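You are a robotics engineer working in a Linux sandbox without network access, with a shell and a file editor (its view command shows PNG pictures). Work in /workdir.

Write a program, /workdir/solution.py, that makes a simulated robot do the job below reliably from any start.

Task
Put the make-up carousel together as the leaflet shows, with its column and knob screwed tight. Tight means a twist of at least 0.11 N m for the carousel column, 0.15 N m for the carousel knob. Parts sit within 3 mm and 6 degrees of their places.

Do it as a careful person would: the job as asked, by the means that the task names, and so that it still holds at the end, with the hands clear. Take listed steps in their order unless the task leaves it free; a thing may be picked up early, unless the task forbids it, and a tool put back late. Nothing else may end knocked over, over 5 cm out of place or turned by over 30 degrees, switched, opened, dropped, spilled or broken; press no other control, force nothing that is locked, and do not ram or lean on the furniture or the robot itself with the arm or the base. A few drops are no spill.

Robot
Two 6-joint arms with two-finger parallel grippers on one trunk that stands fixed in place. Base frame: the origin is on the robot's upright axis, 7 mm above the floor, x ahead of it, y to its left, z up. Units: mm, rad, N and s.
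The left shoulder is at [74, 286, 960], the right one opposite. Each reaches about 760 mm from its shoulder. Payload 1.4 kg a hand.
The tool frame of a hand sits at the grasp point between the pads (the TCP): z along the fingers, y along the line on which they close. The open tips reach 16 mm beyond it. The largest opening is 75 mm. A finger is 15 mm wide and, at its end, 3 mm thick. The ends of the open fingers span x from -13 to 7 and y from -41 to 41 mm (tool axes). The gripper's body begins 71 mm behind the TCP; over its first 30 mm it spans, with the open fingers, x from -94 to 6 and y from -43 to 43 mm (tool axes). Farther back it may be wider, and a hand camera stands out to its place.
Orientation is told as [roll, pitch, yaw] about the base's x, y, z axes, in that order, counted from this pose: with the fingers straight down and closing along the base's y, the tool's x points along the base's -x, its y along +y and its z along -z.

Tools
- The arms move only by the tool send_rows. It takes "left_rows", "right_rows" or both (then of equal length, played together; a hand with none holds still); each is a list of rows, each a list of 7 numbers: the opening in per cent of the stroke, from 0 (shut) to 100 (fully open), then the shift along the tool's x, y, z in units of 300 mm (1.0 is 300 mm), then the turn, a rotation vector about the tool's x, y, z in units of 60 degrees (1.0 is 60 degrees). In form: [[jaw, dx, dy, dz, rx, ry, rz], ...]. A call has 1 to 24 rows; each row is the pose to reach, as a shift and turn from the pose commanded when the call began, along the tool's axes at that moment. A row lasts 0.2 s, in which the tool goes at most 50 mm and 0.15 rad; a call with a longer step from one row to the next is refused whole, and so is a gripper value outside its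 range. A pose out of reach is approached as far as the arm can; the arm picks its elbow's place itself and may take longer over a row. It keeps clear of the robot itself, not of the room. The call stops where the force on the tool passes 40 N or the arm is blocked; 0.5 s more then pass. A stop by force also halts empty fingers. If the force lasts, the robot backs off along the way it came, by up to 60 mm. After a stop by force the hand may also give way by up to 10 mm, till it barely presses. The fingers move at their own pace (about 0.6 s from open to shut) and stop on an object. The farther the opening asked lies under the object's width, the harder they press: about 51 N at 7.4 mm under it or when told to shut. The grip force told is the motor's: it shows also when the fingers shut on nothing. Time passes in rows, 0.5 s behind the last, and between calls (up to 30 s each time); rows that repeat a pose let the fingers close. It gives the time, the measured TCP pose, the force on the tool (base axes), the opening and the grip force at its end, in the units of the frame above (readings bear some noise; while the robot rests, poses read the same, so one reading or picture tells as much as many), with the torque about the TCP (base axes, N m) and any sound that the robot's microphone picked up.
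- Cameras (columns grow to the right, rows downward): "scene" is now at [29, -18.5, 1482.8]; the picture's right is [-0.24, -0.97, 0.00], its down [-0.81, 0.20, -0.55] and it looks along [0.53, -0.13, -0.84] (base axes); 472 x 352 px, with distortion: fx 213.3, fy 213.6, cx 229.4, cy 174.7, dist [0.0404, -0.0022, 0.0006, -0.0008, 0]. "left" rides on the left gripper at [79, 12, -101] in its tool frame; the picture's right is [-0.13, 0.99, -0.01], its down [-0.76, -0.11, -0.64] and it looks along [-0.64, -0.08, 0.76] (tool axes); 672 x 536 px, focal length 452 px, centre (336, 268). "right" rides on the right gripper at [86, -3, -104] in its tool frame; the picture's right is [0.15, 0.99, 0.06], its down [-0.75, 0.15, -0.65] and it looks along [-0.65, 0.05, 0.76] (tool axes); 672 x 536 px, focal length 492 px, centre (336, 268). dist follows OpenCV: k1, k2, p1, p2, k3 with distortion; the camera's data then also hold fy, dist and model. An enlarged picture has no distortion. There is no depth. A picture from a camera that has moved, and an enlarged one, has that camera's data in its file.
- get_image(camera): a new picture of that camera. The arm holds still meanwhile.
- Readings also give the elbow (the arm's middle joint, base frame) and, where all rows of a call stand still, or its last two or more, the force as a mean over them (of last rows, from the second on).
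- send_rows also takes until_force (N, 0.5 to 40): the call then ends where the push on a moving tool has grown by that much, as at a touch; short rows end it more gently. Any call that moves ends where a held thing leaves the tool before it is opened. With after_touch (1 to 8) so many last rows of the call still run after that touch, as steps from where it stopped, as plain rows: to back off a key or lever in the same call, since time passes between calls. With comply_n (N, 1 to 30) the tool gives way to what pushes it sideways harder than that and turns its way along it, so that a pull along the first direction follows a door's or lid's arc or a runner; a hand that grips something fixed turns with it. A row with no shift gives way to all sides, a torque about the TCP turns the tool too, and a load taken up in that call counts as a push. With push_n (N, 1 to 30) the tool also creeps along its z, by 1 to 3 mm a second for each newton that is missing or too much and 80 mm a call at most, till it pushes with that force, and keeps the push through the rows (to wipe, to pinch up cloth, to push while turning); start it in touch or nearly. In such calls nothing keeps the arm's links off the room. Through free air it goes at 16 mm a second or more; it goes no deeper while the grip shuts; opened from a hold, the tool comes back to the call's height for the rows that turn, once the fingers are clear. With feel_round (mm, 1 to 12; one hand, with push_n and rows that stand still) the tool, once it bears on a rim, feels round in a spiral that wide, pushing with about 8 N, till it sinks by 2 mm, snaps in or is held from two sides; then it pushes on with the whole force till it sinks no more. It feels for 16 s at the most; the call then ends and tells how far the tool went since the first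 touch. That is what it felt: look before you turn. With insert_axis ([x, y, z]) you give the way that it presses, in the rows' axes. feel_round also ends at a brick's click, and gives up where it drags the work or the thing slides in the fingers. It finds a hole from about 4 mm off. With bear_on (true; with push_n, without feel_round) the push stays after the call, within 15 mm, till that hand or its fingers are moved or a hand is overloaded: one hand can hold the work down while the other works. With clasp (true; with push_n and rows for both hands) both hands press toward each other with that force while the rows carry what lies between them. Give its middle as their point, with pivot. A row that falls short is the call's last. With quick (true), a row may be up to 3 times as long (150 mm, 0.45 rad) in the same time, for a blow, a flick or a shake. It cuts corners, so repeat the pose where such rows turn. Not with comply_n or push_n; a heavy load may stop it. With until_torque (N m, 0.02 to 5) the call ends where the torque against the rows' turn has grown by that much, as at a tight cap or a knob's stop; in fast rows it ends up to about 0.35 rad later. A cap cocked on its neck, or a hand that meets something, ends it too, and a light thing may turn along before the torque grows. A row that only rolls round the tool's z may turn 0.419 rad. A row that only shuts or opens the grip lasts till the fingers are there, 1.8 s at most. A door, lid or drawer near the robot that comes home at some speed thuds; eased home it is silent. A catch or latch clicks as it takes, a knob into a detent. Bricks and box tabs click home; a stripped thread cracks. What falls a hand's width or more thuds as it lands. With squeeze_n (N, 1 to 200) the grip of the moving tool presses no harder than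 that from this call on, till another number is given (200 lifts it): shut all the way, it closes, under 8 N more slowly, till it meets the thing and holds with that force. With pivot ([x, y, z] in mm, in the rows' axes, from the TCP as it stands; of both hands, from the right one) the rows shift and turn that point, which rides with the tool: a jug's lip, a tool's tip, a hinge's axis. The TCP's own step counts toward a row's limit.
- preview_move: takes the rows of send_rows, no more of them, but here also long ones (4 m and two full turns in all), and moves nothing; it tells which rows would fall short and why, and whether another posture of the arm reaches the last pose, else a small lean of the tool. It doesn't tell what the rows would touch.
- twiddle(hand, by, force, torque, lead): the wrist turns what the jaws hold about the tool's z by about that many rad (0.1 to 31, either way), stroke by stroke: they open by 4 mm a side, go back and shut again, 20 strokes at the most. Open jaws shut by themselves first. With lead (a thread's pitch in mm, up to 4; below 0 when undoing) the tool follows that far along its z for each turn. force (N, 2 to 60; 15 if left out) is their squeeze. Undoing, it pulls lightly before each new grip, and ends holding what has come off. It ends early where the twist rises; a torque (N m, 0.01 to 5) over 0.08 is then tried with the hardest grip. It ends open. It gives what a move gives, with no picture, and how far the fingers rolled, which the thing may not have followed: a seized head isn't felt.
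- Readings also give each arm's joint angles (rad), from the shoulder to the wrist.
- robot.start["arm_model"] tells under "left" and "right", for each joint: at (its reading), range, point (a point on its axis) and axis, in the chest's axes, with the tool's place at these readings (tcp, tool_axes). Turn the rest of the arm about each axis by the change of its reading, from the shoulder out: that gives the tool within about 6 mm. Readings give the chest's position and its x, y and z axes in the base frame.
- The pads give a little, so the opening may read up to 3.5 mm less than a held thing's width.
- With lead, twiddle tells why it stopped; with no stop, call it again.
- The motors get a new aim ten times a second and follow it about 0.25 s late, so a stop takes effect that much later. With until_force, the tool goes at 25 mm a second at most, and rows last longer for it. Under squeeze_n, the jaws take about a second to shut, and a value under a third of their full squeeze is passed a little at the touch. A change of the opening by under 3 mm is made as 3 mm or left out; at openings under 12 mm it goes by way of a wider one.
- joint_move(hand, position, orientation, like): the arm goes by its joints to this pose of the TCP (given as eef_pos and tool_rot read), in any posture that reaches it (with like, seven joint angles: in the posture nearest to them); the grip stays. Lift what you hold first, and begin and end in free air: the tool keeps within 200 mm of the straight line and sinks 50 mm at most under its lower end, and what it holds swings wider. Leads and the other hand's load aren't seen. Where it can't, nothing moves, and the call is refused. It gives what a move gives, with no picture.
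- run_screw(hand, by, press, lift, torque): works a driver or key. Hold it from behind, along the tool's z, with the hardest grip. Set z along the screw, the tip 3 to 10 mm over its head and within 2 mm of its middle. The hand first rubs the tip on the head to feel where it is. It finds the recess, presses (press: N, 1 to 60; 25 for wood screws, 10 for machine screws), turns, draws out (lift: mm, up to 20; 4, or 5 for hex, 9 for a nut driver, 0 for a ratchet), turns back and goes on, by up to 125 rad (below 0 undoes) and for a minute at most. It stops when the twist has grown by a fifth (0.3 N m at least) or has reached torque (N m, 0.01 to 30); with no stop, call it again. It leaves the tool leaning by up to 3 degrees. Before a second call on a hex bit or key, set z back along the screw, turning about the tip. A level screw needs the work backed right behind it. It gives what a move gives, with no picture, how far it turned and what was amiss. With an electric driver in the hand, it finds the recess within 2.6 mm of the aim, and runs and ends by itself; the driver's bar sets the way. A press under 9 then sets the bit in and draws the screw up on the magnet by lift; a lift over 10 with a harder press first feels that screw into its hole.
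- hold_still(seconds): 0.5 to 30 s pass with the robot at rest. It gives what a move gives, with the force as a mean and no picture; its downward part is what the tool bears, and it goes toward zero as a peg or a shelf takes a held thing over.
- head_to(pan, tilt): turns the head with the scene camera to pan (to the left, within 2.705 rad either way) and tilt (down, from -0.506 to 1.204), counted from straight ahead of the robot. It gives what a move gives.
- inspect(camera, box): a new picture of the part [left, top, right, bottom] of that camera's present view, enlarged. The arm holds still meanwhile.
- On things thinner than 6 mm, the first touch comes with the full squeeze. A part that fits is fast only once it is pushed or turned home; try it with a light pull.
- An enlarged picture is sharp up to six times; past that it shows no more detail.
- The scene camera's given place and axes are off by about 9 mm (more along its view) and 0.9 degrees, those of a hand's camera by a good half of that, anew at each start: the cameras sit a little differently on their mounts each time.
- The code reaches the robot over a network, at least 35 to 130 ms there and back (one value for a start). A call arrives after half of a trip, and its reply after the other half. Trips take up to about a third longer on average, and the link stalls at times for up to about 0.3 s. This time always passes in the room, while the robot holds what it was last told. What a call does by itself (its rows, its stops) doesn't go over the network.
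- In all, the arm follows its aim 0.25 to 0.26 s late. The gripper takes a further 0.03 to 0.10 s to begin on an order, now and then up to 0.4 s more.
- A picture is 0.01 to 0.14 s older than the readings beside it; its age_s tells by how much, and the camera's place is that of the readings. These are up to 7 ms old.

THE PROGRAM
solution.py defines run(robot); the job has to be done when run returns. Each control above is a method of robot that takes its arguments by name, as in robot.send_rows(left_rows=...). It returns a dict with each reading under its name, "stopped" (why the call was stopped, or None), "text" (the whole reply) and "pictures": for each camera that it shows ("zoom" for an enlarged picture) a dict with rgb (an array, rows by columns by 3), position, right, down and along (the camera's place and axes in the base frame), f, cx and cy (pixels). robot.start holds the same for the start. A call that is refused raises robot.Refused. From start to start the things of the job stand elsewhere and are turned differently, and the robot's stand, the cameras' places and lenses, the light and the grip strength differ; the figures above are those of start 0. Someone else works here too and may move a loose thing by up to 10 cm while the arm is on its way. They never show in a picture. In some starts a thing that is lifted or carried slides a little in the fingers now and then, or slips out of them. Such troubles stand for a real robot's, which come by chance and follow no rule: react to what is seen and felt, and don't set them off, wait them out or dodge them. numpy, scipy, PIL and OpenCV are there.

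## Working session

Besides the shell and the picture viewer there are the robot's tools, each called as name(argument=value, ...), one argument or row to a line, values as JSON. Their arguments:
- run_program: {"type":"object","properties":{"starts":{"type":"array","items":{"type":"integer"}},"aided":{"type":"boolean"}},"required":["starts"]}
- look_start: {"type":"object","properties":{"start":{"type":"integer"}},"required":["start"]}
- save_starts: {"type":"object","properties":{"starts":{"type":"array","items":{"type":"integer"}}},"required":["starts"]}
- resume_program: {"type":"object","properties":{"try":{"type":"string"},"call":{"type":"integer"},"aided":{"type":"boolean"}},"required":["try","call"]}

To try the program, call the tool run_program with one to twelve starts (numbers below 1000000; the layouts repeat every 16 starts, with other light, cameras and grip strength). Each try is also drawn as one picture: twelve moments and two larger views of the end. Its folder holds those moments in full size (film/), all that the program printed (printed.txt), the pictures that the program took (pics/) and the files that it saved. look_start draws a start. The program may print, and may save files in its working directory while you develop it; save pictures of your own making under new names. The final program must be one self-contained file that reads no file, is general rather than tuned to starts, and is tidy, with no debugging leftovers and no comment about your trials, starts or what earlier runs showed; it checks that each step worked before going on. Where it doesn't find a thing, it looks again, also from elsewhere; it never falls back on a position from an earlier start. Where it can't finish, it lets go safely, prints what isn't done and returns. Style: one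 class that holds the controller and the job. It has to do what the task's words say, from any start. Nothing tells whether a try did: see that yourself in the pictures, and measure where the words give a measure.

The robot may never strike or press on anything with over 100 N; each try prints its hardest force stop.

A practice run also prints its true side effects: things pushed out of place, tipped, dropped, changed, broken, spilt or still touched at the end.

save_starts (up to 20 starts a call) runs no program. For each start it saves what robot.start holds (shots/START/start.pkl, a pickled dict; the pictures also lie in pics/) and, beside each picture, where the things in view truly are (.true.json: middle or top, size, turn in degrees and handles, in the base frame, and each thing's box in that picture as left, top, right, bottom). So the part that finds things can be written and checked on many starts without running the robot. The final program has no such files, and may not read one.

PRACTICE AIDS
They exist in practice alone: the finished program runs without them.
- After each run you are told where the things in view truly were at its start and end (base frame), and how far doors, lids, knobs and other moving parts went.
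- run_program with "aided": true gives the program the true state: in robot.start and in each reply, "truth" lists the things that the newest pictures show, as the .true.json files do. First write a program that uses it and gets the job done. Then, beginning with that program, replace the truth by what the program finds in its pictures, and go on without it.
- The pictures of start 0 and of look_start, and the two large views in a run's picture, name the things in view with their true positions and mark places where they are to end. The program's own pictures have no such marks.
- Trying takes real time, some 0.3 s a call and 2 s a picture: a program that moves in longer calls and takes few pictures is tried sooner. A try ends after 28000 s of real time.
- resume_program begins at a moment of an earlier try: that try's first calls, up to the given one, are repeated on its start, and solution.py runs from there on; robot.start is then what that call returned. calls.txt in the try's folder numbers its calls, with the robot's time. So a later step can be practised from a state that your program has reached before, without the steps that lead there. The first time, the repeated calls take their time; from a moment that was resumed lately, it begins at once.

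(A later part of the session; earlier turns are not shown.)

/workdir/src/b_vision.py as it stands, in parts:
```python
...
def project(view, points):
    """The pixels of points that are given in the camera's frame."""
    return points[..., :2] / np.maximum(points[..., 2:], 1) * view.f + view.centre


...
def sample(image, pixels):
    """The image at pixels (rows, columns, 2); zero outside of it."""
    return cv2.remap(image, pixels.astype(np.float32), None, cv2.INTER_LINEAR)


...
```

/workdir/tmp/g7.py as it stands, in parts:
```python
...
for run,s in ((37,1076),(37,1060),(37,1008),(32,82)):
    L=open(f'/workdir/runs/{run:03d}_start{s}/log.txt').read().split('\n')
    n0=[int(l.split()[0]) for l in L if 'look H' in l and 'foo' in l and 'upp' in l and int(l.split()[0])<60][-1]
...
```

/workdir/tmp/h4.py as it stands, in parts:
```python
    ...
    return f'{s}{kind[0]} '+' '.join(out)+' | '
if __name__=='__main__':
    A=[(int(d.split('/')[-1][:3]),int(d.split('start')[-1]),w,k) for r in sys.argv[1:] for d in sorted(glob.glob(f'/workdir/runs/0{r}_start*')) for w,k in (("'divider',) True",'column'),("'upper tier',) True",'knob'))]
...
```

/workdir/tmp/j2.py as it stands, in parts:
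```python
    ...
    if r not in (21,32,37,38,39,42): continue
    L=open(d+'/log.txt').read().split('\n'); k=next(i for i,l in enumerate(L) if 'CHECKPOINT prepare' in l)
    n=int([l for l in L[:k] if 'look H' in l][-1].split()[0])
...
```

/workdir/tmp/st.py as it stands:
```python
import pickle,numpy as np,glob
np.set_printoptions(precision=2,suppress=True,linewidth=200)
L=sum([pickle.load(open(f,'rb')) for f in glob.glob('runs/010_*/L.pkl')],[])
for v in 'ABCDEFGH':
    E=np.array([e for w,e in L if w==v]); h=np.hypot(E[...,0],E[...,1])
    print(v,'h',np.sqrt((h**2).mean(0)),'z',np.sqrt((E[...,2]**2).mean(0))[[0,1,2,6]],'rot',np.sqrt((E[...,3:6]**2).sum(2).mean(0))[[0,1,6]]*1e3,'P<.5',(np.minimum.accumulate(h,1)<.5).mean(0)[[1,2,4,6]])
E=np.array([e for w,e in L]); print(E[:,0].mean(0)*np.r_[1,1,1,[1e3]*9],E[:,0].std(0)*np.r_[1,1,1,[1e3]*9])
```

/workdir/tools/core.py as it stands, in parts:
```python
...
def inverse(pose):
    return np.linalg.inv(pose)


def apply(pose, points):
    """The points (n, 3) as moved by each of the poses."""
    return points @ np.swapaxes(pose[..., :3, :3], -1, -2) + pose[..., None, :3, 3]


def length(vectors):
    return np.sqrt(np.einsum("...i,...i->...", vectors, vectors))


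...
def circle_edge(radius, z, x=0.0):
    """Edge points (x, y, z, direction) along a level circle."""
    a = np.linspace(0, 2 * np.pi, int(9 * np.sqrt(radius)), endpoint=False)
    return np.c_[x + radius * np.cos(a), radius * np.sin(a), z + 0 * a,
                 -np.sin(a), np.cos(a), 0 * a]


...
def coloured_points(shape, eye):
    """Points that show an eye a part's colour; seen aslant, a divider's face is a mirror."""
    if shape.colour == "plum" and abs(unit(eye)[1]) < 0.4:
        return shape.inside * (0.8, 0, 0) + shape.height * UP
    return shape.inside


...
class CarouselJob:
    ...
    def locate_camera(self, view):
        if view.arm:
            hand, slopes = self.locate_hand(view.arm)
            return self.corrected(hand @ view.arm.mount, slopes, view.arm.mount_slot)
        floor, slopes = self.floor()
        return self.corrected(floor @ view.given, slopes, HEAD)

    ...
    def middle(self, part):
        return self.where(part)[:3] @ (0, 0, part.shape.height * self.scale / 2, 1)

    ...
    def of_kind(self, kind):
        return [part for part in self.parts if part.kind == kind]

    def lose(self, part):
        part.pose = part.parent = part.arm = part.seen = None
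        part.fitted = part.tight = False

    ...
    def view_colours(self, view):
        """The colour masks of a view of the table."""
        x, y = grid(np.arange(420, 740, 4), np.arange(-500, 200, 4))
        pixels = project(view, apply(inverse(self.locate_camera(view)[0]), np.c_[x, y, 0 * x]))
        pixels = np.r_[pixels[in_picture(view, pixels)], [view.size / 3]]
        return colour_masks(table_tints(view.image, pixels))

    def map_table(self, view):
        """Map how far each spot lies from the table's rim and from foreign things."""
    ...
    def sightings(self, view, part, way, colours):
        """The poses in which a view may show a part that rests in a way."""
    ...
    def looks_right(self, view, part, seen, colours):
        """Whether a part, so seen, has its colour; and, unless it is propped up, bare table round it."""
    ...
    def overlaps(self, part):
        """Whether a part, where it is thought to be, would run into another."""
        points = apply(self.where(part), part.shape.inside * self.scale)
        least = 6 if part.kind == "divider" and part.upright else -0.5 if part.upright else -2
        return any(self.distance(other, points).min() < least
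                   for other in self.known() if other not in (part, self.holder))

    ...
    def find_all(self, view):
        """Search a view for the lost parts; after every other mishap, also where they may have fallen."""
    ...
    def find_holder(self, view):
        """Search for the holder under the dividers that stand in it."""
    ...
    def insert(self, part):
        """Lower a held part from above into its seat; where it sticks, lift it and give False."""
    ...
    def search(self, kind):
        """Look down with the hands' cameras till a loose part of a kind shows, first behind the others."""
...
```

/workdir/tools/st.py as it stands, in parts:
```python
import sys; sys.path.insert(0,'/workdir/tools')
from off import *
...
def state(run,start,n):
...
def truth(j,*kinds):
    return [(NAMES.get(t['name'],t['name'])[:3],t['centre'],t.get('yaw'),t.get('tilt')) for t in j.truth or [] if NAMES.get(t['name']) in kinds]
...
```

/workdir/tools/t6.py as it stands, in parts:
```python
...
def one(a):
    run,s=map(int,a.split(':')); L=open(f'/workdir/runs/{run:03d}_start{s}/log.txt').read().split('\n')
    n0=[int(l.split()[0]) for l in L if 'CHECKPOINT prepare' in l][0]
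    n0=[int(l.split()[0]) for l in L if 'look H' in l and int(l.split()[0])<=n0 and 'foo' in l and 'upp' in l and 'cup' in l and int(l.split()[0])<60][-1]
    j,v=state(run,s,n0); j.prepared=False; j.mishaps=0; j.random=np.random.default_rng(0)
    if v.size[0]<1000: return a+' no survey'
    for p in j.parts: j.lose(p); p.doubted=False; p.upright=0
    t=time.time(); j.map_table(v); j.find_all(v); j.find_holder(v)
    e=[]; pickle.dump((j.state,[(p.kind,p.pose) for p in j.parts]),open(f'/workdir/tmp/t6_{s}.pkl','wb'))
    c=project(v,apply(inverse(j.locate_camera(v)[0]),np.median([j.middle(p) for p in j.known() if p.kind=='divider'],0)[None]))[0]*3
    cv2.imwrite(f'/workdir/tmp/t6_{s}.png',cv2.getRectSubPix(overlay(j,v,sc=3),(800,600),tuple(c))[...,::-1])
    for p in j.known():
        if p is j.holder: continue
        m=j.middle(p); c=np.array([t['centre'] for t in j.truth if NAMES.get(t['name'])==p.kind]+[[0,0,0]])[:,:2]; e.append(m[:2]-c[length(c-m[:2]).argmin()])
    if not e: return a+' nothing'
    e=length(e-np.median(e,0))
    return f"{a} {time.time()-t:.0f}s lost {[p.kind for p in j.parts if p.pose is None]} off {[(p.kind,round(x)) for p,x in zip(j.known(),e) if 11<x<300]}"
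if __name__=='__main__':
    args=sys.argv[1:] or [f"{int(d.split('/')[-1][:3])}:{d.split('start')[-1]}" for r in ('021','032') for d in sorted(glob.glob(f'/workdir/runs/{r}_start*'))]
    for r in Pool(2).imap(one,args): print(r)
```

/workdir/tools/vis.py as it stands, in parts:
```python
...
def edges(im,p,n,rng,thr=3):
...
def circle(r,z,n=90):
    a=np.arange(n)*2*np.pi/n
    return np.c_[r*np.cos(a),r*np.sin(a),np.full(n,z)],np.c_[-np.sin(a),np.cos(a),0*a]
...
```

```bash
cd /workdir && cat > tmp/k1.py <<'E'
import sys; sys.path.insert(0,'/workdir/tools')
from st import *
run,s=map(int,sys.argv[1].split(':')); kind=sys.argv[2]
L=open(f'/workdir/runs/{run:03d}_start{s}/log.txt').read().split('\n')
n0=[int(l.split()[0]) for l in L if 'CHECKPOINT prepare' in l][0]
n0=[int(l.split()[0]) for l in L if 'look H' in l and int(l.split()[0])<=n0 and 'foo' in l and 'upp' in l and 'cup' in l and int(l.split()[0])<60][-1]
j,v=state(run,s,n0); j.prepared=False; j.mishaps=0; j.random=np.random.default_rng(0)
old=[j.middle(p) for p in j.of_kind(kind) if p.pose is not None]
print('old',old, truth(j,kind))
for p in j.parts: j.lose(p); p.doubted=False; p.upright=0
j.map_table(v); j.find_all(v); j.find_holder(v)
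p=j.of_kind(kind)[0]; j.lose(p)
colours=j.view_colours(v)
for way in (0,1):
  out=[]
  for pose in j.sightings(v,p,way,colours):
    p.marked,p.upright,p.way=True,np.inf,way
    j.put(p,pose,(3,3,.6,.03,.03,.12))
    ov=j.overlaps(p); fit=j.fit(v,p,True)
    if fit:
        seen=fit.pose; shape=p.shape
        def share(colour, points): return round(float(sample(colours[colour], project(v, apply(seen, points))[None]).mean()),2)
        pts=coloured_points(shape, inverse(seen)[:3, 3]) * j.scale
        out.append((round(float(fit.score),2),len(fit.edges),j.middle(p).round().tolist(),pose[:3,2].round(1).tolist(),'ov' if ov else '',bool(j.looks_right(v,p,seen,colours)),share(shape.colour,pts),share("table", circle_edge(6, 102)[:, :3] * j.scale)))
    p.pose=None
  print('way',way)
  for o in sorted(out,reverse=True)[:4]: print(*o)
c=project(v,apply(inverse(j.locate_camera(v)[0]),old[0][None]))[0] if old else None
if c is not None:
    x,y=c.astype(int); sl=np.s_[max(y-70,0):y+70,max(x-90,0):x+90]
    im=np.hstack([v.image[sl][...,::-1]]+[np.repeat(255*np.float32(colours[k][sl])[...,None],3,2) for k in ('gold','table')])
    cv2.imwrite(f'/workdir/tmp/k{s}.png',cv2.resize(im,None,fx=2.5,fy=2.5,interpolation=cv2.INTER_CUBIC))
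E
python tmp/k1.py 38:1010 column; python tmp/k1.py 42:116 knob; sed -n 205,262p src/b_vision.py
```

```text
old [array([557.6 , 147.74,  14.29])] [('col', [558.0, 146.0, 758.0], 10.0, 90)]
way 0
0.48 206 [557.0, 148.0, 14.0] [1.0, 0.2, 0.0]  True 1.0 0.64
0.44 196 [533.0, 142.0, 14.0] [-1.0, -0.2, 0.0]  False 0.98 1.0
0.41 196 [545.0, 145.0, 14.0] [-1.0, -0.2, 0.0]  False 0.98 1.0
0.4 194 [521.0, 142.0, 14.0] [-1.0, -0.2, 0.0]  False 0.98 1.0
way 1
0.4 190 [533.0, 142.0, 51.0] [0.0, 0.0, 1.0]  True 1.0 0.39
0.35 192 [515.0, 139.0, 51.0] [0.0, 0.0, 1.0]  True 0.97 0.0
0.31 188 [545.0, 145.0, 51.0] [0.0, 0.0, 1.0]  True 0.93 0.82
0.3 192 [503.0, 136.0, 51.0] [0.0, 0.0, 1.0]  True 0.94 0.0
old [array([436.87,  60.7 ,  13.05])] [('kno', [432.0, 59.0, 745.0], -97.0, 90)]
way 0
0.46 125 [437.0, 58.0, 13.0] [0.0, 1.0, 0.0]  True 0.8 0.0
0.45 125 [584.0, -374.0, 13.0] [0.6, 0.8, 0.0]  False 0.11 1.0
0.4 127 [434.0, 61.0, 13.0] [0.2, -1.0, 0.0]  True 0.97 1.0
0.38 94 [647.0, -332.0, 13.0] [-0.9, -0.5, 0.0]  False 0.09 0.03
way 1
0.41 85 [431.0, 52.0, 20.0] [0.0, 0.0, 1.0]  True 0.78 1.0
0.39 85 [440.0, 70.0, 20.0] [0.0, 0.0, 1.0]  True 0.6 1.0
0.38 86 [638.0, -317.0, 20.0] [0.0, 0.0, 1.0]  False 0.11 0.0
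0.37 85 [428.0, 67.0, 20.0] [0.0, 0.0, 1.0]  True 0.78 1.0
    """A table map's values under points in the world."""
    cells = ((points[..., :2] - MAP_CORNER) / MAP_CELL).round().astype(int)
    cells = cells.clip(0, np.array(values.shape) - 1)
    return values[cells[..., 0], cells[..., 1]]


def largest_patch(mask):
    """The largest part of a mask that hangs together by more than thin threads."""
    _, labels, sizes, _ = cv2.connectedComponentsWithStats(cv2.erode(np.uint8(mask), np.ones((5, 5))))
    return labels == 1 + np.r_[sizes[1:, cv2.CC_STAT_AREA], 0].argmax()


def table_like(bright, red, blue):
    return (abs(red + bright / 10) < 0.07) & (abs(blue) < 0.11) & (bright > -0.9)


def table_tints(image, pixels):
    """Brightness, redness and blueness of an image on log scales, counted from those of the table.

    Most of the given pixels must show the table.
    """
    logs = np.log(image + 4)
    tint = np.dstack([logs[..., 1], logs[..., 0] - logs[..., 1], logs[..., 2] - logs[..., 1]])
    at = tuple(pixels.astype(int).T[::-1])
    tint -= np.median(tint[at], axis=0)
    red, blue = tint[..., 1], tint[..., 2]
    exposure = image[..., 0] / np.percentile(image[..., 0], 99.5) * (blue < 0.11) * (blue > -0.3)
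    bleached, shaded = exposure > 0.95, (exposure > 0.85) & (exposure <= 0.95)
    # A strong light bleaches the table, which then shows its colour only where it is shaded.
    if bleached[at].mean() > 0.2 and shaded[at].any():
        tint[..., 1:] -= np.median(tint[at][shaded[at], 1:], axis=0)
        tint[bleached & (blue > -0.11) & (red < 0.07)] = 0
    # Under lights of different colours the table's tint drifts from place to place.
    even = cv2.morphologyEx(tint[..., 0], cv2.MORPH_GRADIENT, np.ones((4, 4))) < 0.14
    for _ in range(4):
        table = np.float32(largest_patch(table_like(*np.moveaxis(tint, -1, 0)) & even))
        share = np.maximum(cv2.blur(table, (200, 200)), 0.1)
        for channel, drift in ((red, red + tint[..., 0] / 10), (blue, blue)):
            channel -= cv2.blur(table * drift, (200, 200)) / share
    return tint


def colour_masks(tint):
    """For each colour, which pixels can have it, by their tints counted from the table's."""
    bright, red, blue = np.moveaxis(tint, -1, 0)
    pink = (red > 0.07) & (blue > 0) & (red + blue > 0.18) & (bright > -1)
    # A strong light turns the rim of a divider pink.
    gleaming = cv2.morphologyEx(np.uint8(pink), cv2.MORPH_TOPHAT, np.ones((19, 19))) > 0
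    table = table_like(bright, red, blue)
    # A bright patch of the table's tint is a thing if its edges are sharp, and light if they are soft.
    sheen, share = (cv2.blur(np.float32(table * value), (200, 200)) for value in (bright.clip(0, 0.2), 1))
    step = cv2.morphologyEx(bright, cv2.MORPH_GRADIENT, np.ones((4, 4)))
    table &= ((bright - 0.17) * share < sheen) | (cv2.dilate(step, np.ones((21, 21))) < 0.2)
    masks = dict(pink=pink, table=table, lit=table & (step < 0.2) & (bright > -0.5),
                 plum=(red > 0.14) & (blue > 0.07 + bright / 10) & ((red - bright > 0.6) | gleaming),
                 gold=(blue < red.clip(0, 0.1) - 0.17) & (red + blue < 0.14),
                 pale=(red < 0.15) & (blue > -0.15) & (bright > -1))
    return {colour: np.float32(mask) for colour, mask in masks.items()}[ WARN:0@7.002] global loadsave.cpp:1063 imwrite_ Unsupported depth image for selected encoder is fallbacked to CV_8U.
[ WARN:0@6.798] global loadsave.cpp:1063 imwrite_ Unsupported depth image for selected encoder is fallbacked to CV_8U.
```

```bash
cd /workdir && python -c "
import cv2,numpy as np
cv2.imwrite('tmp/a.png',np.vstack([cv2.imread('tmp/k1010.png'),cv2.imread('tmp/k116.png')]))"; sed -n 316,430p src/c_estimate.py
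```

```text
        before, outcomes = self.snapshot(), []
        # A false first match makes the others fail, so then another part goes first.
        for first in range(3):
            self.revert(before)
            for part in parts[first:] + parts[:first]:
                part.seen = self.observe(view, part)
            seen = [part.seen for part in parts]
            outcomes.append((seen.count(True) - seen.count(False), self.snapshot()))
            if seen.count(False) <= max(seen.count(True) / 3, 1):
                break
        self.revert(max(outcomes, key=lambda outcome: outcome[0])[1])

    def snapshot(self):
        return self.state.copy(), self.covariance.copy(), [dict(vars(part)) for part in self.parts]

    def revert(self, snapshot):
        self.state, self.covariance = snapshot[0].copy(), snapshot[1].copy()
        for part, fields in zip(self.parts, snapshot[2]):
            vars(part).update(fields)

    def unsettle(self, arm, amount):
        """Allow for more of the tool's twist that its readings don't show."""
        self.covariance[arm.drift_slot, arm.drift_slot] += np.diag(amount * DRIFT) ** 2

    def observe_fingers(self, view):
        """Learn how a hand's camera sits from the outline of its own fingers."""
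        arm = view.arm
        mount = arm.mount @ motion(self.state[arm.mount_slot])
        edges = []
        for side in (1, -1):
            pad_shows = side * mount[1, 3] < arm.opening / 2 - 8
            for corners in [FINGER_OUTSIDE] + [FINGER_BACK] * int(pad_shows):
                corners = (corners + (0, arm.opening / 2, 0)) * (1, side, 1)
                edges += [segment_edge(a, b, 2) for a, b in zip(corners, corners[1:])]
        edges = np.vstack(edges)
        slopes = np.zeros((7, len(self.state)))
        slopes[:6, arm.mount_slot] = -adjoint(mount)
        blur = np.array([0.2, 0.1, 0.2, 0.005, 0.005, 0.005, 0.004])
        fit = fit_outline(
            view, lambda seen: edges[in_picture(view, project(view, apply(seen, edges[:, :3])), 45)],
            inverse(mount), self.spread(slopes, blur), self.random)
        if not fit or fit.score < GOOD_FIT:
            return False
        fit.slopes, fit.blur = slopes, blur
        self.update(fit)
        return True

    def enlarged(self, bearing, focal):
        """An enlarged picture of the head camera, round a bearing (right, down)."""
        lens = self.lens
        size = np.array(lens["rgb"].shape[1::-1])
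        square = np.dot(bearing, bearing)
        k1, k2 = lens.get("dist", (0, 0))[:2]
        middle = (lens["cx"], lens["cy"]) + (1 + k1 * square + k2 * square ** 2) * lens["f"] * bearing
        half = size / 2 * lens["f"] / focal
        middle = np.clip(middle, half, size - half)
        box = np.r_[middle - half, middle + half].round(2).tolist()
        return self.robot.inspect(camera="scene", box=box)["pictures"]["zoom"]

    def head_view(self, point):
        """A close view of a point from the head."""
        local = inverse(self.locate_camera(self.overview)[0])[:3] @ np.r_[point, 1]
        return self.view_from(self.enlarged(local[:2] / local[2], 1300))

    def table_view(self):
        """A sharp view of the whole table, pieced together from enlarged pictures."""
        focal, size = 850, np.array([1340, 670])
        whole = np.zeros((*size[::-1], 3), np.uint8)
        for bearing in itertools.product((-0.52, 0.52, 0), (-0.1925, 0.1925)):
            tile = self.enlarged(np.array(bearing), focal)
            ratio = focal / tile["f"]
            offset = size / 2 - 0.5 - ratio * (np.array([tile["cx"], tile["cy"]]) - 0.5)
            cv2.warpAffine(np.asarray(tile["rgb"], np.uint8), np.c_[np.eye(2) * ratio, offset],
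                           size.tolist(), whole, borderMode=cv2.BORDER_TRANSPARENT)
        return self.view_from(dict(tile, rgb=whole, f=focal, cx=size[0] / 2, cy=size[1] / 2))

    # ------------------------------------------------------------ finding

    def view_colours(self, view):
        """The colour masks of a view of the table."""
        x, y = grid(np.arange(420, 740, 4), np.arange(-500, 200, 4))
        pixels = project(view, apply(inverse(self.locate_camera(view)[0]), np.c_[x, y, 0 * x]))
        pixels = np.r_[pixels[in_picture(view, pixels)], [view.size / 3]]
        return colour_masks(table_tints(view.image, pixels))

    def map_table(self, view):
        """Map how far each spot lies from the table's rim and from foreign things."""
        pixels = project(view, apply(inverse(self.locate_camera(view)[0]), MAP_POINTS))
        colours = self.view_colours(view)
        bare, lit = (sample(colours[colour], pixels) > 0.5 for colour in ("table", "lit"))
        spots = cv2.findNonZero(np.uint8(largest_patch(lit)))
        if spots is None:
            raise RuntimeError("the table is not to be seen")
        table = cv2.fillConvexPoly(np.zeros(bare.shape, np.uint8), cv2.convexHull(spots), 1)
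        self.table_room = depth_in(table) - depth_in(1 - table)
        foreign = table & ~bare & (sample(self.unexplained(view), pixels) > 0.5)
        _, labels, sizes, _ = cv2.connectedComponentsWithStats(
            cv2.morphologyEx(foreign, cv2.MORPH_OPEN, np.ones((3, 3))))
        foreign = (labels > 0) & (sizes[labels, cv2.CC_STAT_AREA] > 50)
        self.free_room = depth_in(~foreign)

    def rest_poses(self, part, way):
        """Poses of a part that rests on the table in a way; propped up, it has its middle at the origin."""
        shape, yaws = part.shape, spins(36)
        centred = shift(z=-shape.height * self.scale / 2)
        if way == PROPPED:
            flat = shape.height < shape.radius
            tilts = np.radians([0, 12, 24, 36] if flat else [0, 20, 40, 60, 75, 90, 110])
            return (spins(24)[:, None] @ turn("x", tilts) @ centred).reshape(-1, 4, 4)
        if part.kind == "divider":
            if way == USUAL:
                return spins(72)[:36] @ shift(z=8 * self.scale)
            leans = turn("x", np.radians([0, 20, 40, 60, 75, 90])) @ turn("y", [0.2, 0, 0, 0, 0, 0])
            heights = shift(z=self.scale * np.array([31, 31, 28, 23, 16, 8]))
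            return (yaws[:, None] @ heights @ leans @ centred).reshape(-1, 4, 4)
```

View /workdir/tmp/a.png

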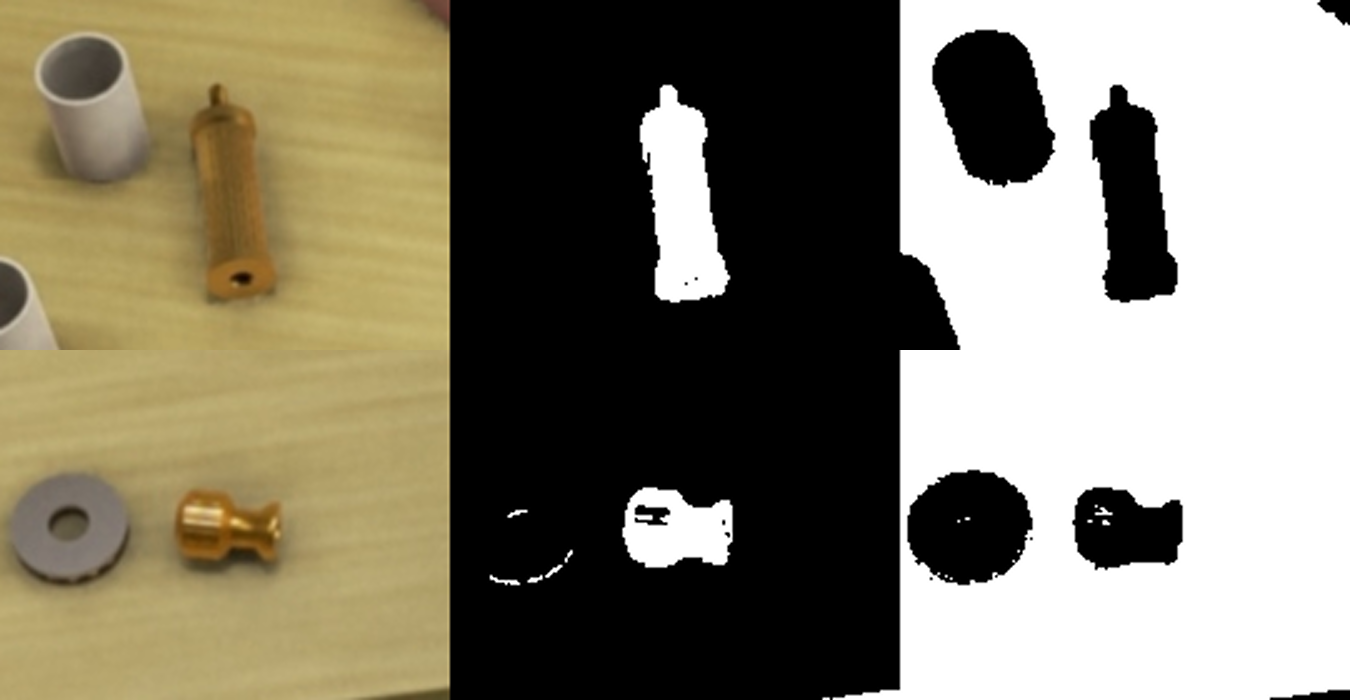

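```bash
cd /workdir && cat src/f_job.py
```

```text
    # ------------------------------------------------------------ fitting

    def place_foot(self):
        """Set the foot where both arms can work on it."""
        self.next_part("foot")
        spot = self.choose_spot()
        self.reserved = np.r_[spot, self.lower.shape.radius * self.scale + 10][None]
        self.clear_ground(self.reserved, self.foot)
        goals = shift(*spot)[None]
        self.take(self.foot, goals)
        self.set_down(self.foot, goals)
        self.confirm(self.foot)
        self.put(self.foot, shift(*self.foot.pose[:3, 3]), np.zeros(6), kept=(1, 1, 1, 1, 1, 0))
        self.foot.fitted = True

    def risk(self, part):
        """How likely it is that taking a part upsets others: through the holder, or at once."""
        if part.kind != "divider":
            return 0
        foot = apply(self.where(part), self.scale * segment_edge((-35, 0, 9), (35, 0, 9))[:, :3])
        play = 0 if self.holder.pose is None else self.distance(self.holder, foot).min()
        return min(self.grips_here(part)[1].min(), 40) - np.clip(play, -2, 6) + 10 * part.doubted

    def next_part(self, kind):
        """A part of a kind that is still to be fitted; it is searched for if need be."""
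        for search in (self.survey, lambda: self.search(kind), None):
            parts = [part for part in self.known() if part.kind == kind and not part.fitted]
            if parts:
                begun = [part for part in parts if part.arm or part.parent]
                return begun[0] if begun else min(
                    parts, key=lambda part: self.risk(part) + self.mishaps ** 3 * self.random.random())
            if search:
                search()
        raise RuntimeError(f"a {kind} is nowhere to be seen")

    def free_seats(self, kind):
        seats = self.scaled(PLACES[kind].seats)
        for part in self.of_kind(kind):
            if part.fitted:
                seats = seats[length((seats - part.seat)[:, :3, 3]) > 10]
        return seats

    def carrier_for(self, part):
        return self.of_kind(PLACES[part.kind].on)[0]

    def seat_of(self, part):
        """Where a part is to sit, in the world."""
        return self.where(self.carrier_for(part)) @ part.seat

    def offset(self, part):
        """A part's pose, counted from its seat."""
        return inverse(self.seat_of(part)) @ self.where(part)

    def lower_to(self, part, height, lean=None):
        """Lower a held part gently to a height over its seat; False if it sticks before.

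        With a lean, it is kept in line with a spot that far from the seat's middle.
        """
        def offset():
            return (self.where(part) - self.seat_of(part))[:3, 3]

        aim = offset()[2]
        while offset()[2] > height:
            if aim < offset()[2] - 9:
                return False
            step = np.clip(offset()[2] - height, 2.5, 2.5 if lean is not None else 8)
            aside = (0, 0) if lean is None else np.clip(0.6 * (lean - offset())[:2], -1.2, 1.2)
            self.nudge(part.arm, np.r_[aside, -step])
            aim -= step
        return True

    def on_stud(self, part):
        """Look whether a held part has come down round its stud, and hasn't swung aside in the fingers."""
        self.relax(part.arm)
        self.check_hold(part, self.lower, slip=1)
        offset = shift(z=-PLACES[part.kind].thread) @ self.offset(part)
        return length(offset[:3, 3]) < 5 and offset[2, 2] > np.cos(8 * DEG)

    def insert(self, part):
        """Lower a held part from above into its seat; where it sticks, lift it and give False."""
        arm, place = part.arm, PLACES[part.kind]
        mouth, plate = place.mouth * self.scale, part.kind == "divider"
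        # A divider comes down clear of the hub, then finds its slot by leaning on it.
        outward = unit(self.where(self.carrier_for(part))[:3, :2] @ part.seat[:2, 3]) * plate
        for spare, tolerance in ((13, 1.5), (5, 0.8)):
            self.check_hold(part, self.carrier_for(part))
            self.steer(part, shift(*2 * outward + (mouth + spare) * UP) @ self.seat_of(part), tolerance)
        if plate:
            self.nudge(arm, -2.5 * outward)
        self.lower_to(part, mouth + 0.5, -outward)
        # Circling would only spin the tier under a divider.
        for radius in (0,) if plate else (0, 3, 6):
            if radius:
                self.nudge(arm, 7 * UP)
                self.wiggle(arm, radius)
            if self.lower_to(part, mouth - 6):
                self.lower_to(part, place.thread + 2.5)
            *aside, height = self.offset(part)[:3, 3]
            if height < place.thread + 3 or np.hypot(*aside) > (3.5 if place.thread else 8):
                break
        self.loosen(self.foot, 0.5 * NUDGED)
        if self.offset(part)[2, 3] < place.thread + 4 and (not place.thread or self.on_stud(part)):
            return True
        self.steer(part, shift(z=mouth + 15 - self.offset(part)[2, 3]) @ self.where(part), pace=5)
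        self.loosen(part, 0.5 * SLIPPED, self.hand(arm))
        return False

    def lay_on(self, kind):
        """Bring the next part of a kind to its seat, or to the start of its thread."""
        part, place = self.next_part(kind), PLACES[kind]
        carrier, seats = self.carrier_for(part), self.free_seats(kind)
        for _ in range(3):
            self.take(part, self.where(carrier) @ seats)
            arm, frame = part.arm, self.where(carrier)
            part.seat = inverse(frame) @ self.bring_over(part, frame @ seats, place.mouth * self.scale + 28)
            if self.insert(part) or self.insert(part):
                break
            if kind == "divider":
                self.present(part)
        else:
            raise RuntimeError(f"the {kind} doesn't go into its seat")
        self.let_go(part, shift(z=place.thread) @ self.seat_of(part), (1, 1, 3, 0.04, 0.04, 0.04), carrier)
        self.check_seat(part, arm, place.thread)

    def confirm(self, part):
        """Make sure that a part was seen where it is thought to be."""
        missed = part.seen is False and part in self.movable()
        part.doubted |= missed
        if not part.seen:
            self.look(self.head_view(self.middle(part)), [part])
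        if part.seen is False or (missed and not part.seen and self.mishaps < ATTEMPTS / 2):
            raise RuntimeError(f"the {part.kind} isn't where it should be")

    def sits(self, part, thread):
        """Whether a part is in its seat, or on the start of its thread above it."""
        offset = shift(z=-thread) @ self.offset(part)
        angles = turn_vector(offset @ turn("z", -heading(offset) * (part.shape.fold == 1)))
        # A part that is down on a pin is in place, though it hides what it has pushed along.
        weights = (1, 1, 1) if part.kind in COUNTS else (0.2, 0.2, 1)
        return length(offset[:3, 3] * weights) < 2.5 + thread / 3 and length(angles) < 5 * DEG

    def check_seat(self, part, arm, thread=0):
        """Look till a part is seen to sit right, and take it as fitted from then on."""
        part.fitted, views = False, self.views_of(part, arm)
        while not (part.seen and self.sits(part, thread)):
            view = next(views, None)
            if view is None:
                raise RuntimeError(f"the {part.kind} doesn't sit right")
            self.loosen(self.foot, 0.5 * NUDGED)
            self.loosen(part, (1, 1, 2, 0.03, 0.03, 0.03))
            self.look(view)
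        spin = turn("z", heading(self.offset(part)) * (part.shape.fold > 2))
        if part is self.lower:
            self.foot.pose = shift(*(self.where(part) - self.seat_of(part))[:2, 3]) @ self.foot.pose
        self.put(part, shift(z=thread) @ self.seat_of(part) @ spin,
                 (0.3, 0.3, 0.4 + thread / 3, 0.005, 0.005, 0.01), part.parent,
                 kept=(0, 0, 0, 0, 0, part.shape.fold > 2))
        part.fitted = True

    # ------------------------------------------------------------ screwing

    def screwing_grips(self, arm, part, ignored=()):
        """Rings of grips on a part's top, in clockwise order; and which the arm has room for."""
        style = part.style
        hands = style.hands[style.hands[:, 2, 2] < -0.6]
        grips = spins(48)[::-1] @ self.scaled(style.contacts[-1]) @ hands[:, None]
        poses = shift(z=[[[0]], [[-8]]]) @ self.where(part) @ grips
        free = np.isfinite(self.pose_costs(arm, poses, self.opening_for(style), (part, *ignored)))
        free &= joint_room(self.joints_at(arm, poses)) > 1.5 * JOINT_SPARE
        free &= joint_room(self.joints_at(arm, backed_off(poses, 45 * ABOVE))) > 0
        return grips, free.all(0)

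    def tier_grips(self, tier):
        """Grips on a fitted tier: on the upper one's rim, or on the lower one's dividers from outside."""
        if tier is self.upper:
            return self.grips(tier, tier.style).poses.reshape(-1, 4, 4)
        spin, depth, tilt = grid((0, np.pi), (10, 22), np.r_[-55:-30:5, 45:80:5] * DEG)
        return (self.scaled(SLOTS[:, None] @ shift(depth, 0, 38)) @ turn("z", spin) @ TOOL_DOWN
                @ turn("y", -tilt) @ shift(1.5, 0, -10)).reshape(-1, 4, 4)

    def plan_brace(self, arm, part):
        """The grip on the lower tier that leaves an arm most room, and if loose parts block it."""
        helper, braces = self.other(arm), self.tier_grips(self.lower)
        grips, good = self.screwing_grips(arm, part, (helper,))
        swept = self.balls_at(arm, self.where(part) @ grips[good], STROKE)
        poses = self.where(self.lower) @ braces
        now, cleared = (self.approach_costs(helper, poses, PINCH, (arm, *ignored), RISE * BEHIND)
                        for ignored in ((), self.movable()))
        costs = np.minimum(now, cleared + 3)
        for k in np.flatnonzero(np.isfinite(costs)):
            free = good.copy()
            free[good] = ball_gaps(swept, self.balls_at(helper, poses[k], 3)).min(-1) > ARMS_APART + 5
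            costs[k] += 40 / (len(best_stroke(grips, free)) + 1)
        if np.isinf(costs.min()):
            raise RuntimeError("there is no room to hold the carousel")
        return braces[costs.argmin()], np.isinf(now[costs.argmin()])

    def brace(self, arm, part):
        """Have the other hand hold the lower tier while an arm screws a part."""
        helper = self.other(arm)
        grip, blocked = self.plan_brace(arm, part)
        if blocked:
            hand = self.where(self.lower) @ grip
            balls = np.vstack([self.balls_at(helper, backed_off(hand, share * RISE * BEHIND), STROKE)
                               for share in (0, 0.5, 1)])
            self.clear_ground(balls[balls[:, 2] - balls[:, 3] < 75] + (0, 0, 0, 5))
            self.park(arm)
        self.reach_for(helper, self.lower, grip, PINCH, RISE * BEHIND)
        self.set_jaw(helper, 0, 45)
        if helper.opening < 0.8:
            raise RuntimeError("the fingers missed the divider")

    def sweep(self, arm, poses, **options):
        """Take the hand through poses, pressing down a little and losing its sideways lag."""
        lag = (arm.aim - arm.read)[:3, 3]
        self.play(arm, [shift(*lag[:2] * fade, -4) @ self.reading_for(arm, pose)
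                        for pose, fade in zip(poses, np.linspace(1, 0, len(poses)))], **options)

    def run_down(self, arm, part):
        """Turn a part stroke by stroke; True once it withstands the twist.

        A stroke starts with a firm grip, which tightens a part that is down. It goes
        on with a light one, which slips where the part meets its seat.
        """
        grips = best_stroke(*self.screwing_grips(arm, part))
        if len(grips) < 7:
            raise RuntimeError(f"there is no room to turn the {part.kind}")
        opening = self.opening_for(part.style)
        self.reach_for(arm, part, grips[0], opening, 45 * ABOVE)
        for turns in np.arange(0, MOST_TURNS, (len(grips) - 1) / 48):
            height = max(PLACES[part.kind].thread - PITCH * turns, 0)
            poses = shift(z=height - self.offset(part)[2, 3]) @ self.where(part) @ grips
            self.settle(arm, poses[0], 1.5)
            self.set_jaw(arm, 0)
            if arm.opening < 0.7 * part.style.width:
                raise RuntimeError(f"the fingers missed the {part.kind}")
            for step in range(1, 6):
                self.sweep(arm, poses[[step, step]])
                twist = self.reply[arm.name + "_wrist_torque"][2]
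                if twist < SNUG and step > 1:
                    break
                if twist > TIGHT or step == 5:
                    return True
            self.sweep(arm, poses[step:], squeeze_n=10)
            self.relax(arm)
            self.set_jaw(arm, opening)
            reached = length(turn_vector(inverse(poses) @ self.hand(arm))).argmin()
            self.sweep(arm, poses[reached::-1])
        return False

    def misalignment(self, tier):
        """Look how far a tier is turned from its heading, give or take sixths of a turn."""
        view = self.head_view(self.middle(tier))
        self.observe_turn(view, tier)
        self.look(view)
        if tier is self.lower:
            return wrap(heading(self.where(tier)) - SIDEWAYS, 60 * DEG)
        angle = heading(self.offset(tier))
        tier.seat = tier.seat @ turn("z", angle - wrap(angle, 60 * DEG))
        return wrap(angle, 60 * DEG)

    def align(self, tier, arms, tolerance):
        """Swing a tier round its axis to its heading, with one of the arms."""
        grips = self.tier_grips(tier)
        for _ in range(3):
            for arm in arms:
                self.park(arm)
            turns = turn("z", -self.misalignment(tier) * np.arange(3) / 2)
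            if abs(heading(turns[-1])) < tolerance:
                return
            hands = self.where(tier) @ turns[::2, None] @ grips
            costs = np.sum([lean_costs(hands) + self.approach_costs(arm, hands, PINCH, (), RISE * BEHIND)
                            for arm in arms], 1)
            if np.isinf(costs.min()):
                return
            side, way = np.unravel_index(costs.argmin(), costs.shape)
            arm, grip = arms[side], grips[way]
            self.reach_for(arm, tier, grip, PINCH, RISE * BEHIND)
            self.set_jaw(arm, 0, 10)
            for pose in self.where(tier) @ turns[1:]:
                self.move(arm, pose @ grip, 4)
            self.settle(arm, pose @ grip, 1.5)
            self.put(tier, pose, (0.3, 0.3, 0.3, 0.005, 0.005, 0.05), tier.parent)
            self.loosen(self.foot, 0.5 * NUDGED)
            self.back_off(arm, PINCH, RISE * BEHIND)
        self.park(arm)

    def screw(self, kind):
        """Screw a part tight, while the other hand keeps the carousel from turning along."""
        part = self.of_kind(kind)[0]
        arm = self.nearest_arm(part)
        arm, helper = (arm, self.other(arm)) if self.mishaps % 4 < 2 else (self.other(arm), arm)
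        if part.seen is False:
            self.check_seat(part, arm, PLACES[kind].thread / 2)
        self.align(self.lower, self.arms, 4.5 * DEG)
        self.brace(arm, part)
        if part is self.knob:
            self.align(self.upper, [arm], 3.5 * DEG)
        tight = self.run_down(arm, part)
        self.loosen(self.foot, 0.5 * NUDGED)
        self.back_off(arm, self.opening_for(part.style))
        self.back_off(helper, PINCH, RISE * BEHIND)
        self.park(helper)
        if not tight:
            raise RuntimeError(f"the {kind} doesn't get tight")
        self.put(part, self.seat_of(part), (0.5, 0.5, 3, 0.02, 0.02, 0), part.parent)
        self.set_jaw(arm, STROKE)
        self.look(self.hand_view(arm))
        self.check_seat(part, arm)
        part.tight = True
        self.survey()

    # ------------------------------------------------------------ the whole job

    def search(self, kind):
        """Look down with the hands' cameras till a loose part of a kind shows, first behind the others."""
        eye = self.locate_camera(self.overview)[0][:3, 3]
        rays = [self.middle(part) - eye for part in self.known()]
        spots = [*(eye - ray * eye[2] / ray[2] for ray in rays),
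                 *((x, y, 0) for y in (-520, -320, -90, 90, 320) for x in (420, 600))]
        for spot in np.array(spaced(shift(*np.transpose(spots)), 90, 20))[:, :3, 3]:
            if any(part.kind == kind for part in self.loose()):
                return
            arm = self.arms[self.reach_to(spot).argmin()]
            poses = self.viewpoints(arm, spot, 350)
            if len(poses):
                self.park(self.other(arm))
                arm.jaw = STROKE
                slants = (poses @ arm.mount)[:, 2, 2] + 0.02 * self.mishaps * self.random.random(len(poses))
                self.travel(arm, poses[slants.argmin()])
                view = self.hand_view(arm)
                self.look(view)
                self.find_all(view)

    def prepare(self):
        """Find the parts, and learn the errors of the arms and cameras on them."""
        self.note(self.robot.head_to(pan=0, tilt=0.97))
        self.survey()
        if len(self.known()) < 5:
            raise RuntimeError("the parts are not to be seen")
        for arm in self.arms:
            self.calibrate(arm)
        self.survey()
        self.prepared = True

    def withdraw(self, arm):
        """Open the fingers a little and draw them away from things, the way that has most room."""
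        opening = min(arm.opening + 14, STROKE)
        aways = 50 * np.array([ABOVE, BEHIND, (ABOVE + BEHIND) / 2])
        poses = np.array([[backed_off(self.hand(arm), share * away) for share in (0.3, 0.6, 1)]
                          for away in aways])
        gaps = self.gaps(arm, move_balls(poses, self.moving_balls(arm, opening))).min(2)
        self.back_off(arm, opening, aways[np.minimum(gaps, 10).sum(1).argmax()])

    def recover(self):
        """After a mishap: get the hands clear and see anew where everything is."""
        for arm in sorted(self.arms, key=lambda arm: -arm.read[2, 3]):
            part, gap = self.held(arm), self.gaps(arm, self.robot_balls(arm)).min()
            if part:
                self.set_jaw(arm, 0, part.style.squeeze)
                if not self.still_held(part):
                    self.lose(part)
            if self.held(arm):
                self.move(arm, shift(z=40 * (gap < 60)) @ self.hand(arm))
                if part.kind == "divider":
                    return
                self.set_down(part, self.resting_places(part))
            elif gap < 20:
                self.withdraw(arm)
        self.survey()

    def check_work(self):
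        """Make sure that the fitted parts still sit right, and get the hands clear."""
        self.survey()
        for part in [part for part in self.known() if part.parent and part.seen is False]:
            self.check_seat(part, self.nearest_arm(part))
        for arm in self.arms:
            self.park(arm)

    def give_up(self):
        """Leave what the hands hold on the table, and get them clear."""
        self.recover()
        for arm in self.arms:
            if self.held(arm):
                self.set_down(self.held(arm), self.resting_places(self.held(arm)))
            self.park(arm)

    def persist(self, step, *arguments):
        """Carry a step out, starting over after mishaps; False if it doesn't succeed."""
        for self.mishaps in range(ATTEMPTS):
            try:
                if self.mishaps:
                    self.recover()
                step(*arguments)
                return True
            except (RuntimeError, ValueError, self.robot.Refused) as trouble:
                print(f"Trouble: {trouble}.")
        return False

    def steps_left(self):
        """What is still to be done, in the leaflet's order."""
        steps = [] if self.prepared else [("finding the parts", self.prepare)]
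        if not self.foot.fitted:
            steps.append(("placing the foot", self.place_foot))
        for kind, place in PLACES.items():
            for part in self.of_kind(kind):
                if not part.fitted:
                    steps.append((f"fitting the {kind}", self.lay_on, kind))
                if place.thread and not part.tight:
                    steps.append((f"tightening the {kind}", self.screw, kind))
        return steps

    def run(self):
        for _ in range(MOST_STEPS):
            if not self.steps_left():
                self.persist(self.check_work)
            if not (self.steps_left() and self.persist(*self.steps_left()[0][1:])):
                break
        left = ", ".join(step[0] for step in self.steps_left())
        if left:
            self.persist(self.give_up)
        print(f"Not done: {left}." if left else "The carousel is built.")


def run(robot):
    CarouselJob(robot).run()
```

```bash
cd /workdir && cat > tmp/k2.py <<'E'
import sys; sys.path.insert(0,'/workdir/tools')
from st import *
from multiprocessing import Pool
def one(a):
    run,s=map(int,a.split(':'))
    L=open(f'/workdir/runs/{run:03d}_start{s}/log.txt').read().split('\n')
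    try:
        n0=[int(l.split()[0]) for l in L if 'CHECKPOINT prepare' in l][0]
        n0=[int(l.split()[0]) for l in L if 'look H' in l and int(l.split()[0])<=n0 and 'foo' in l and 'upp' in l and 'cup' in l and int(l.split()[0])<60][-1]
    except IndexError: return a+' none'
    j,v=state(run,s,n0); j.prepared=False; j.mishaps=0; j.random=np.random.default_rng(0)
    if v.size[0]<1000: return a+' no survey'
    j.map_table(v); res=a
    colours=j.view_colours(v)
    for kind in ('column','knob','ring'):
        p=j.of_kind(kind)[0]; keep=p.pose; t=truth(j,kind); j.lose(p)
        if not t: continue
        true,false=[0],[0]
        for way in (0,1):
            for pose in j.sightings(v,p,way,colours):
                p.marked,p.upright,p.way=True,np.inf,way
                j.put(p,pose,(3,3,.6,.03,.03,.12) if kind!='ring' else (3,3,.02,.001,.001,.004))
                fit=not j.overlaps(p) and j.fit(v,p,True)
                if fit and j.looks_right(v,p,fit.pose,colours):
                    (true if length(j.middle(p)[:2]-t[0][1][:2])<40 else false).append(float(fit.score))
                p.pose=None
        p.pose=keep
        res+=f' {kind} {max(true):.2f}/{max(false):.2f}'
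    return res
if __name__=='__main__':
    args=[f"{int(d.split('/')[-1][:3])}:{d.split('start')[-1]}" for r in ('021','032','037','038','039','042') for d in sorted(glob.glob(f'/workdir/runs/{r}_start*'))]
    for r in Pool(2).imap(one,args): print(r)
E
timeout 570 python tmp/k2.py > tmp/k2.txt 2>&1; python - <<'E'
import re
for kind in ('column','knob','ring'):
    R=[(l.split()[0],*map(float,m.groups())) for l in open('/workdir/tmp/k2.txt') for m in [re.search(kind+r' ([\d.]+)/([\d.]+)',l)] if m]
    print(kind,len(R),'true lowest',[(r[0],r[1]) for r in sorted(R,key=lambda r:r[1])[:10]])
    print('   false highest',[(r[0],r[2],r[1]) for r in sorted(R,key=lambda r:-r[2])[:8]])
E
```

```text
column 72 true lowest [('38:1010', 0.48), ('37:1015', 0.51), ('39:1010', 0.52), ('42:111', 0.53), ('32:62', 0.55), ('37:1027', 0.55), ('37:1076', 0.55), ('39:1039', 0.55), ('38:1039', 0.56), ('32:66', 0.57)]
   false highest [('37:1064', 0.57, 0.72), ('21:5', 0.55, 0.72), ('38:1061', 0.54, 0.71), ('32:72', 0.52, 0.7), ('38:1019', 0.49, 0.72), ('21:9', 0.48, 0.68), ('37:1076', 0.46, 0.55), ('21:3', 0.43, 0.64)]
knob 69 true lowest [('37:1060', 0.48), ('42:116', 0.48), ('39:100', 0.49), ('21:4', 0.5), ('37:1076', 0.53), ('38:1005', 0.53), ('38:1012', 0.54), ('42:113', 0.55), ('21:1', 0.57), ('37:1031', 0.58)]
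   false highest [('37:1064', 0.61, 0.61), ('32:72', 0.58, 0.61), ('38:1061', 0.58, 0.63), ('38:1019', 0.53, 0.66), ('42:117', 0.51, 0.61), ('21:5', 0.5, 0.66), ('38:1014', 0.49, 0.63), ('38:1017', 0.46, 0.61)]
ring 72 true lowest [('42:112', 0.47), ('32:70', 0.49), ('32:76', 0.49), ('42:118', 0.49), ('21:2', 0.5), ('21:6', 0.5), ('32:71', 0.5), ('32:77', 0.5), ('32:82', 0.5), ('37:1031', 0.5)]
   false highest [('21:3', 0.49, 0.51), ('38:1014', 0.46, 0.51), ('39:102', 0.46, 0.51), ('21:6', 0.45, 0.5), ('32:70', 0.44, 0.49), ('32:73', 0.42, 0.65), ('37:1079', 0.42, 0.52), ('38:1017', 0.42, 0.66)]
```

```bash
cd /workdir && cat > tmp/k3.py <<'E'
import sys; sys.path.insert(0,'/workdir/tools')
from st import *
from multiprocessing import Pool
def one(a):
    run,s,kind=a.split(':'); run=int(run); s=int(s)
    L=open(f'/workdir/runs/{run:03d}_start{s}/log.txt').read().split('\n')
    n0=[int(l.split()[0]) for l in L if 'CHECKPOINT prepare' in l][0]
    n0=[int(l.split()[0]) for l in L if 'look H' in l and int(l.split()[0])<=n0 and 'foo' in l and 'upp' in l and 'cup' in l and int(l.split()[0])<60][-1]
    j,v=state(run,s,n0); j.prepared=False; j.mishaps=0; j.random=np.random.default_rng(0)
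    j.map_table(v); colours=j.view_colours(v)
    p=j.of_kind(kind)[0]; t=truth(j,kind); j.lose(p)
    true,false=[],[]
    for way in (0,1):
        for pose in j.sightings(v,p,way,colours):
            p.marked,p.upright,p.way=True,np.inf,way
            j.put(p,pose,(3,3,.6,.03,.03,.12) if kind!='ring' else (3,3,.02,.001,.001,.004))
            fit=not j.overlaps(p) and j.fit(v,p,True)
            if fit and j.looks_right(v,p,fit.pose,colours):
                pts=coloured_points(p.shape, inverse(fit.pose)[:3, 3]) * j.scale
                cov=float(sample(colours[p.shape.colour], project(v, apply(fit.pose, pts))[None]).mean())
                (true if length(j.middle(p)[:2]-t[0][1][:2])<40 else false).append((float(fit.score),way,cov,fit))
            p.pose=None
    tiles=[]
    for R in (true,false):
        if not R: tiles.append(np.zeros((200,240,3),np.uint8)); continue
        sc,way,cov,fit=max(R,key=lambda r:r[0])
        px=project(v,apply(fit.pose,fit.edges[:,:3])); c=px.mean(0)
        im=cv2.resize(cv2.getRectSubPix(np.uint8(v.image[...,::-1]),(120,100),tuple(c)),None,fx=2,fy=2,interpolation=cv2.INTER_CUBIC)
        for q in (px-c)*2+(120,100): cv2.circle(im,tuple(q.round().astype(int)),0,(0,255,0),-1)
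        cv2.putText(im,f'{s} {kind} {sc:.2f} w{way} c{cov:.2f}',(2,12),0,.42,(0,0,255)); tiles.append(im)
    return np.vstack(tiles)
if __name__=='__main__':
    T=Pool(2).map(one,sys.argv[1:]); T+=[0*T[0]]*(-len(T)%6)
    cv2.imwrite('/workdir/tmp/a.png',np.vstack([np.hstack(T[k:k+6]) for k in range(0,len(T),6)]))
E
python tmp/k3.py 37:1064:column 37:1064:knob 38:1061:knob 38:1019:knob 38:1014:knob 38:1017:knob 21:3:ring 38:1014:ring 39:102:ring 42:112:ring 32:76:ring 21:9:column 2>&1 | tail -3
```

```text
(no output)
```

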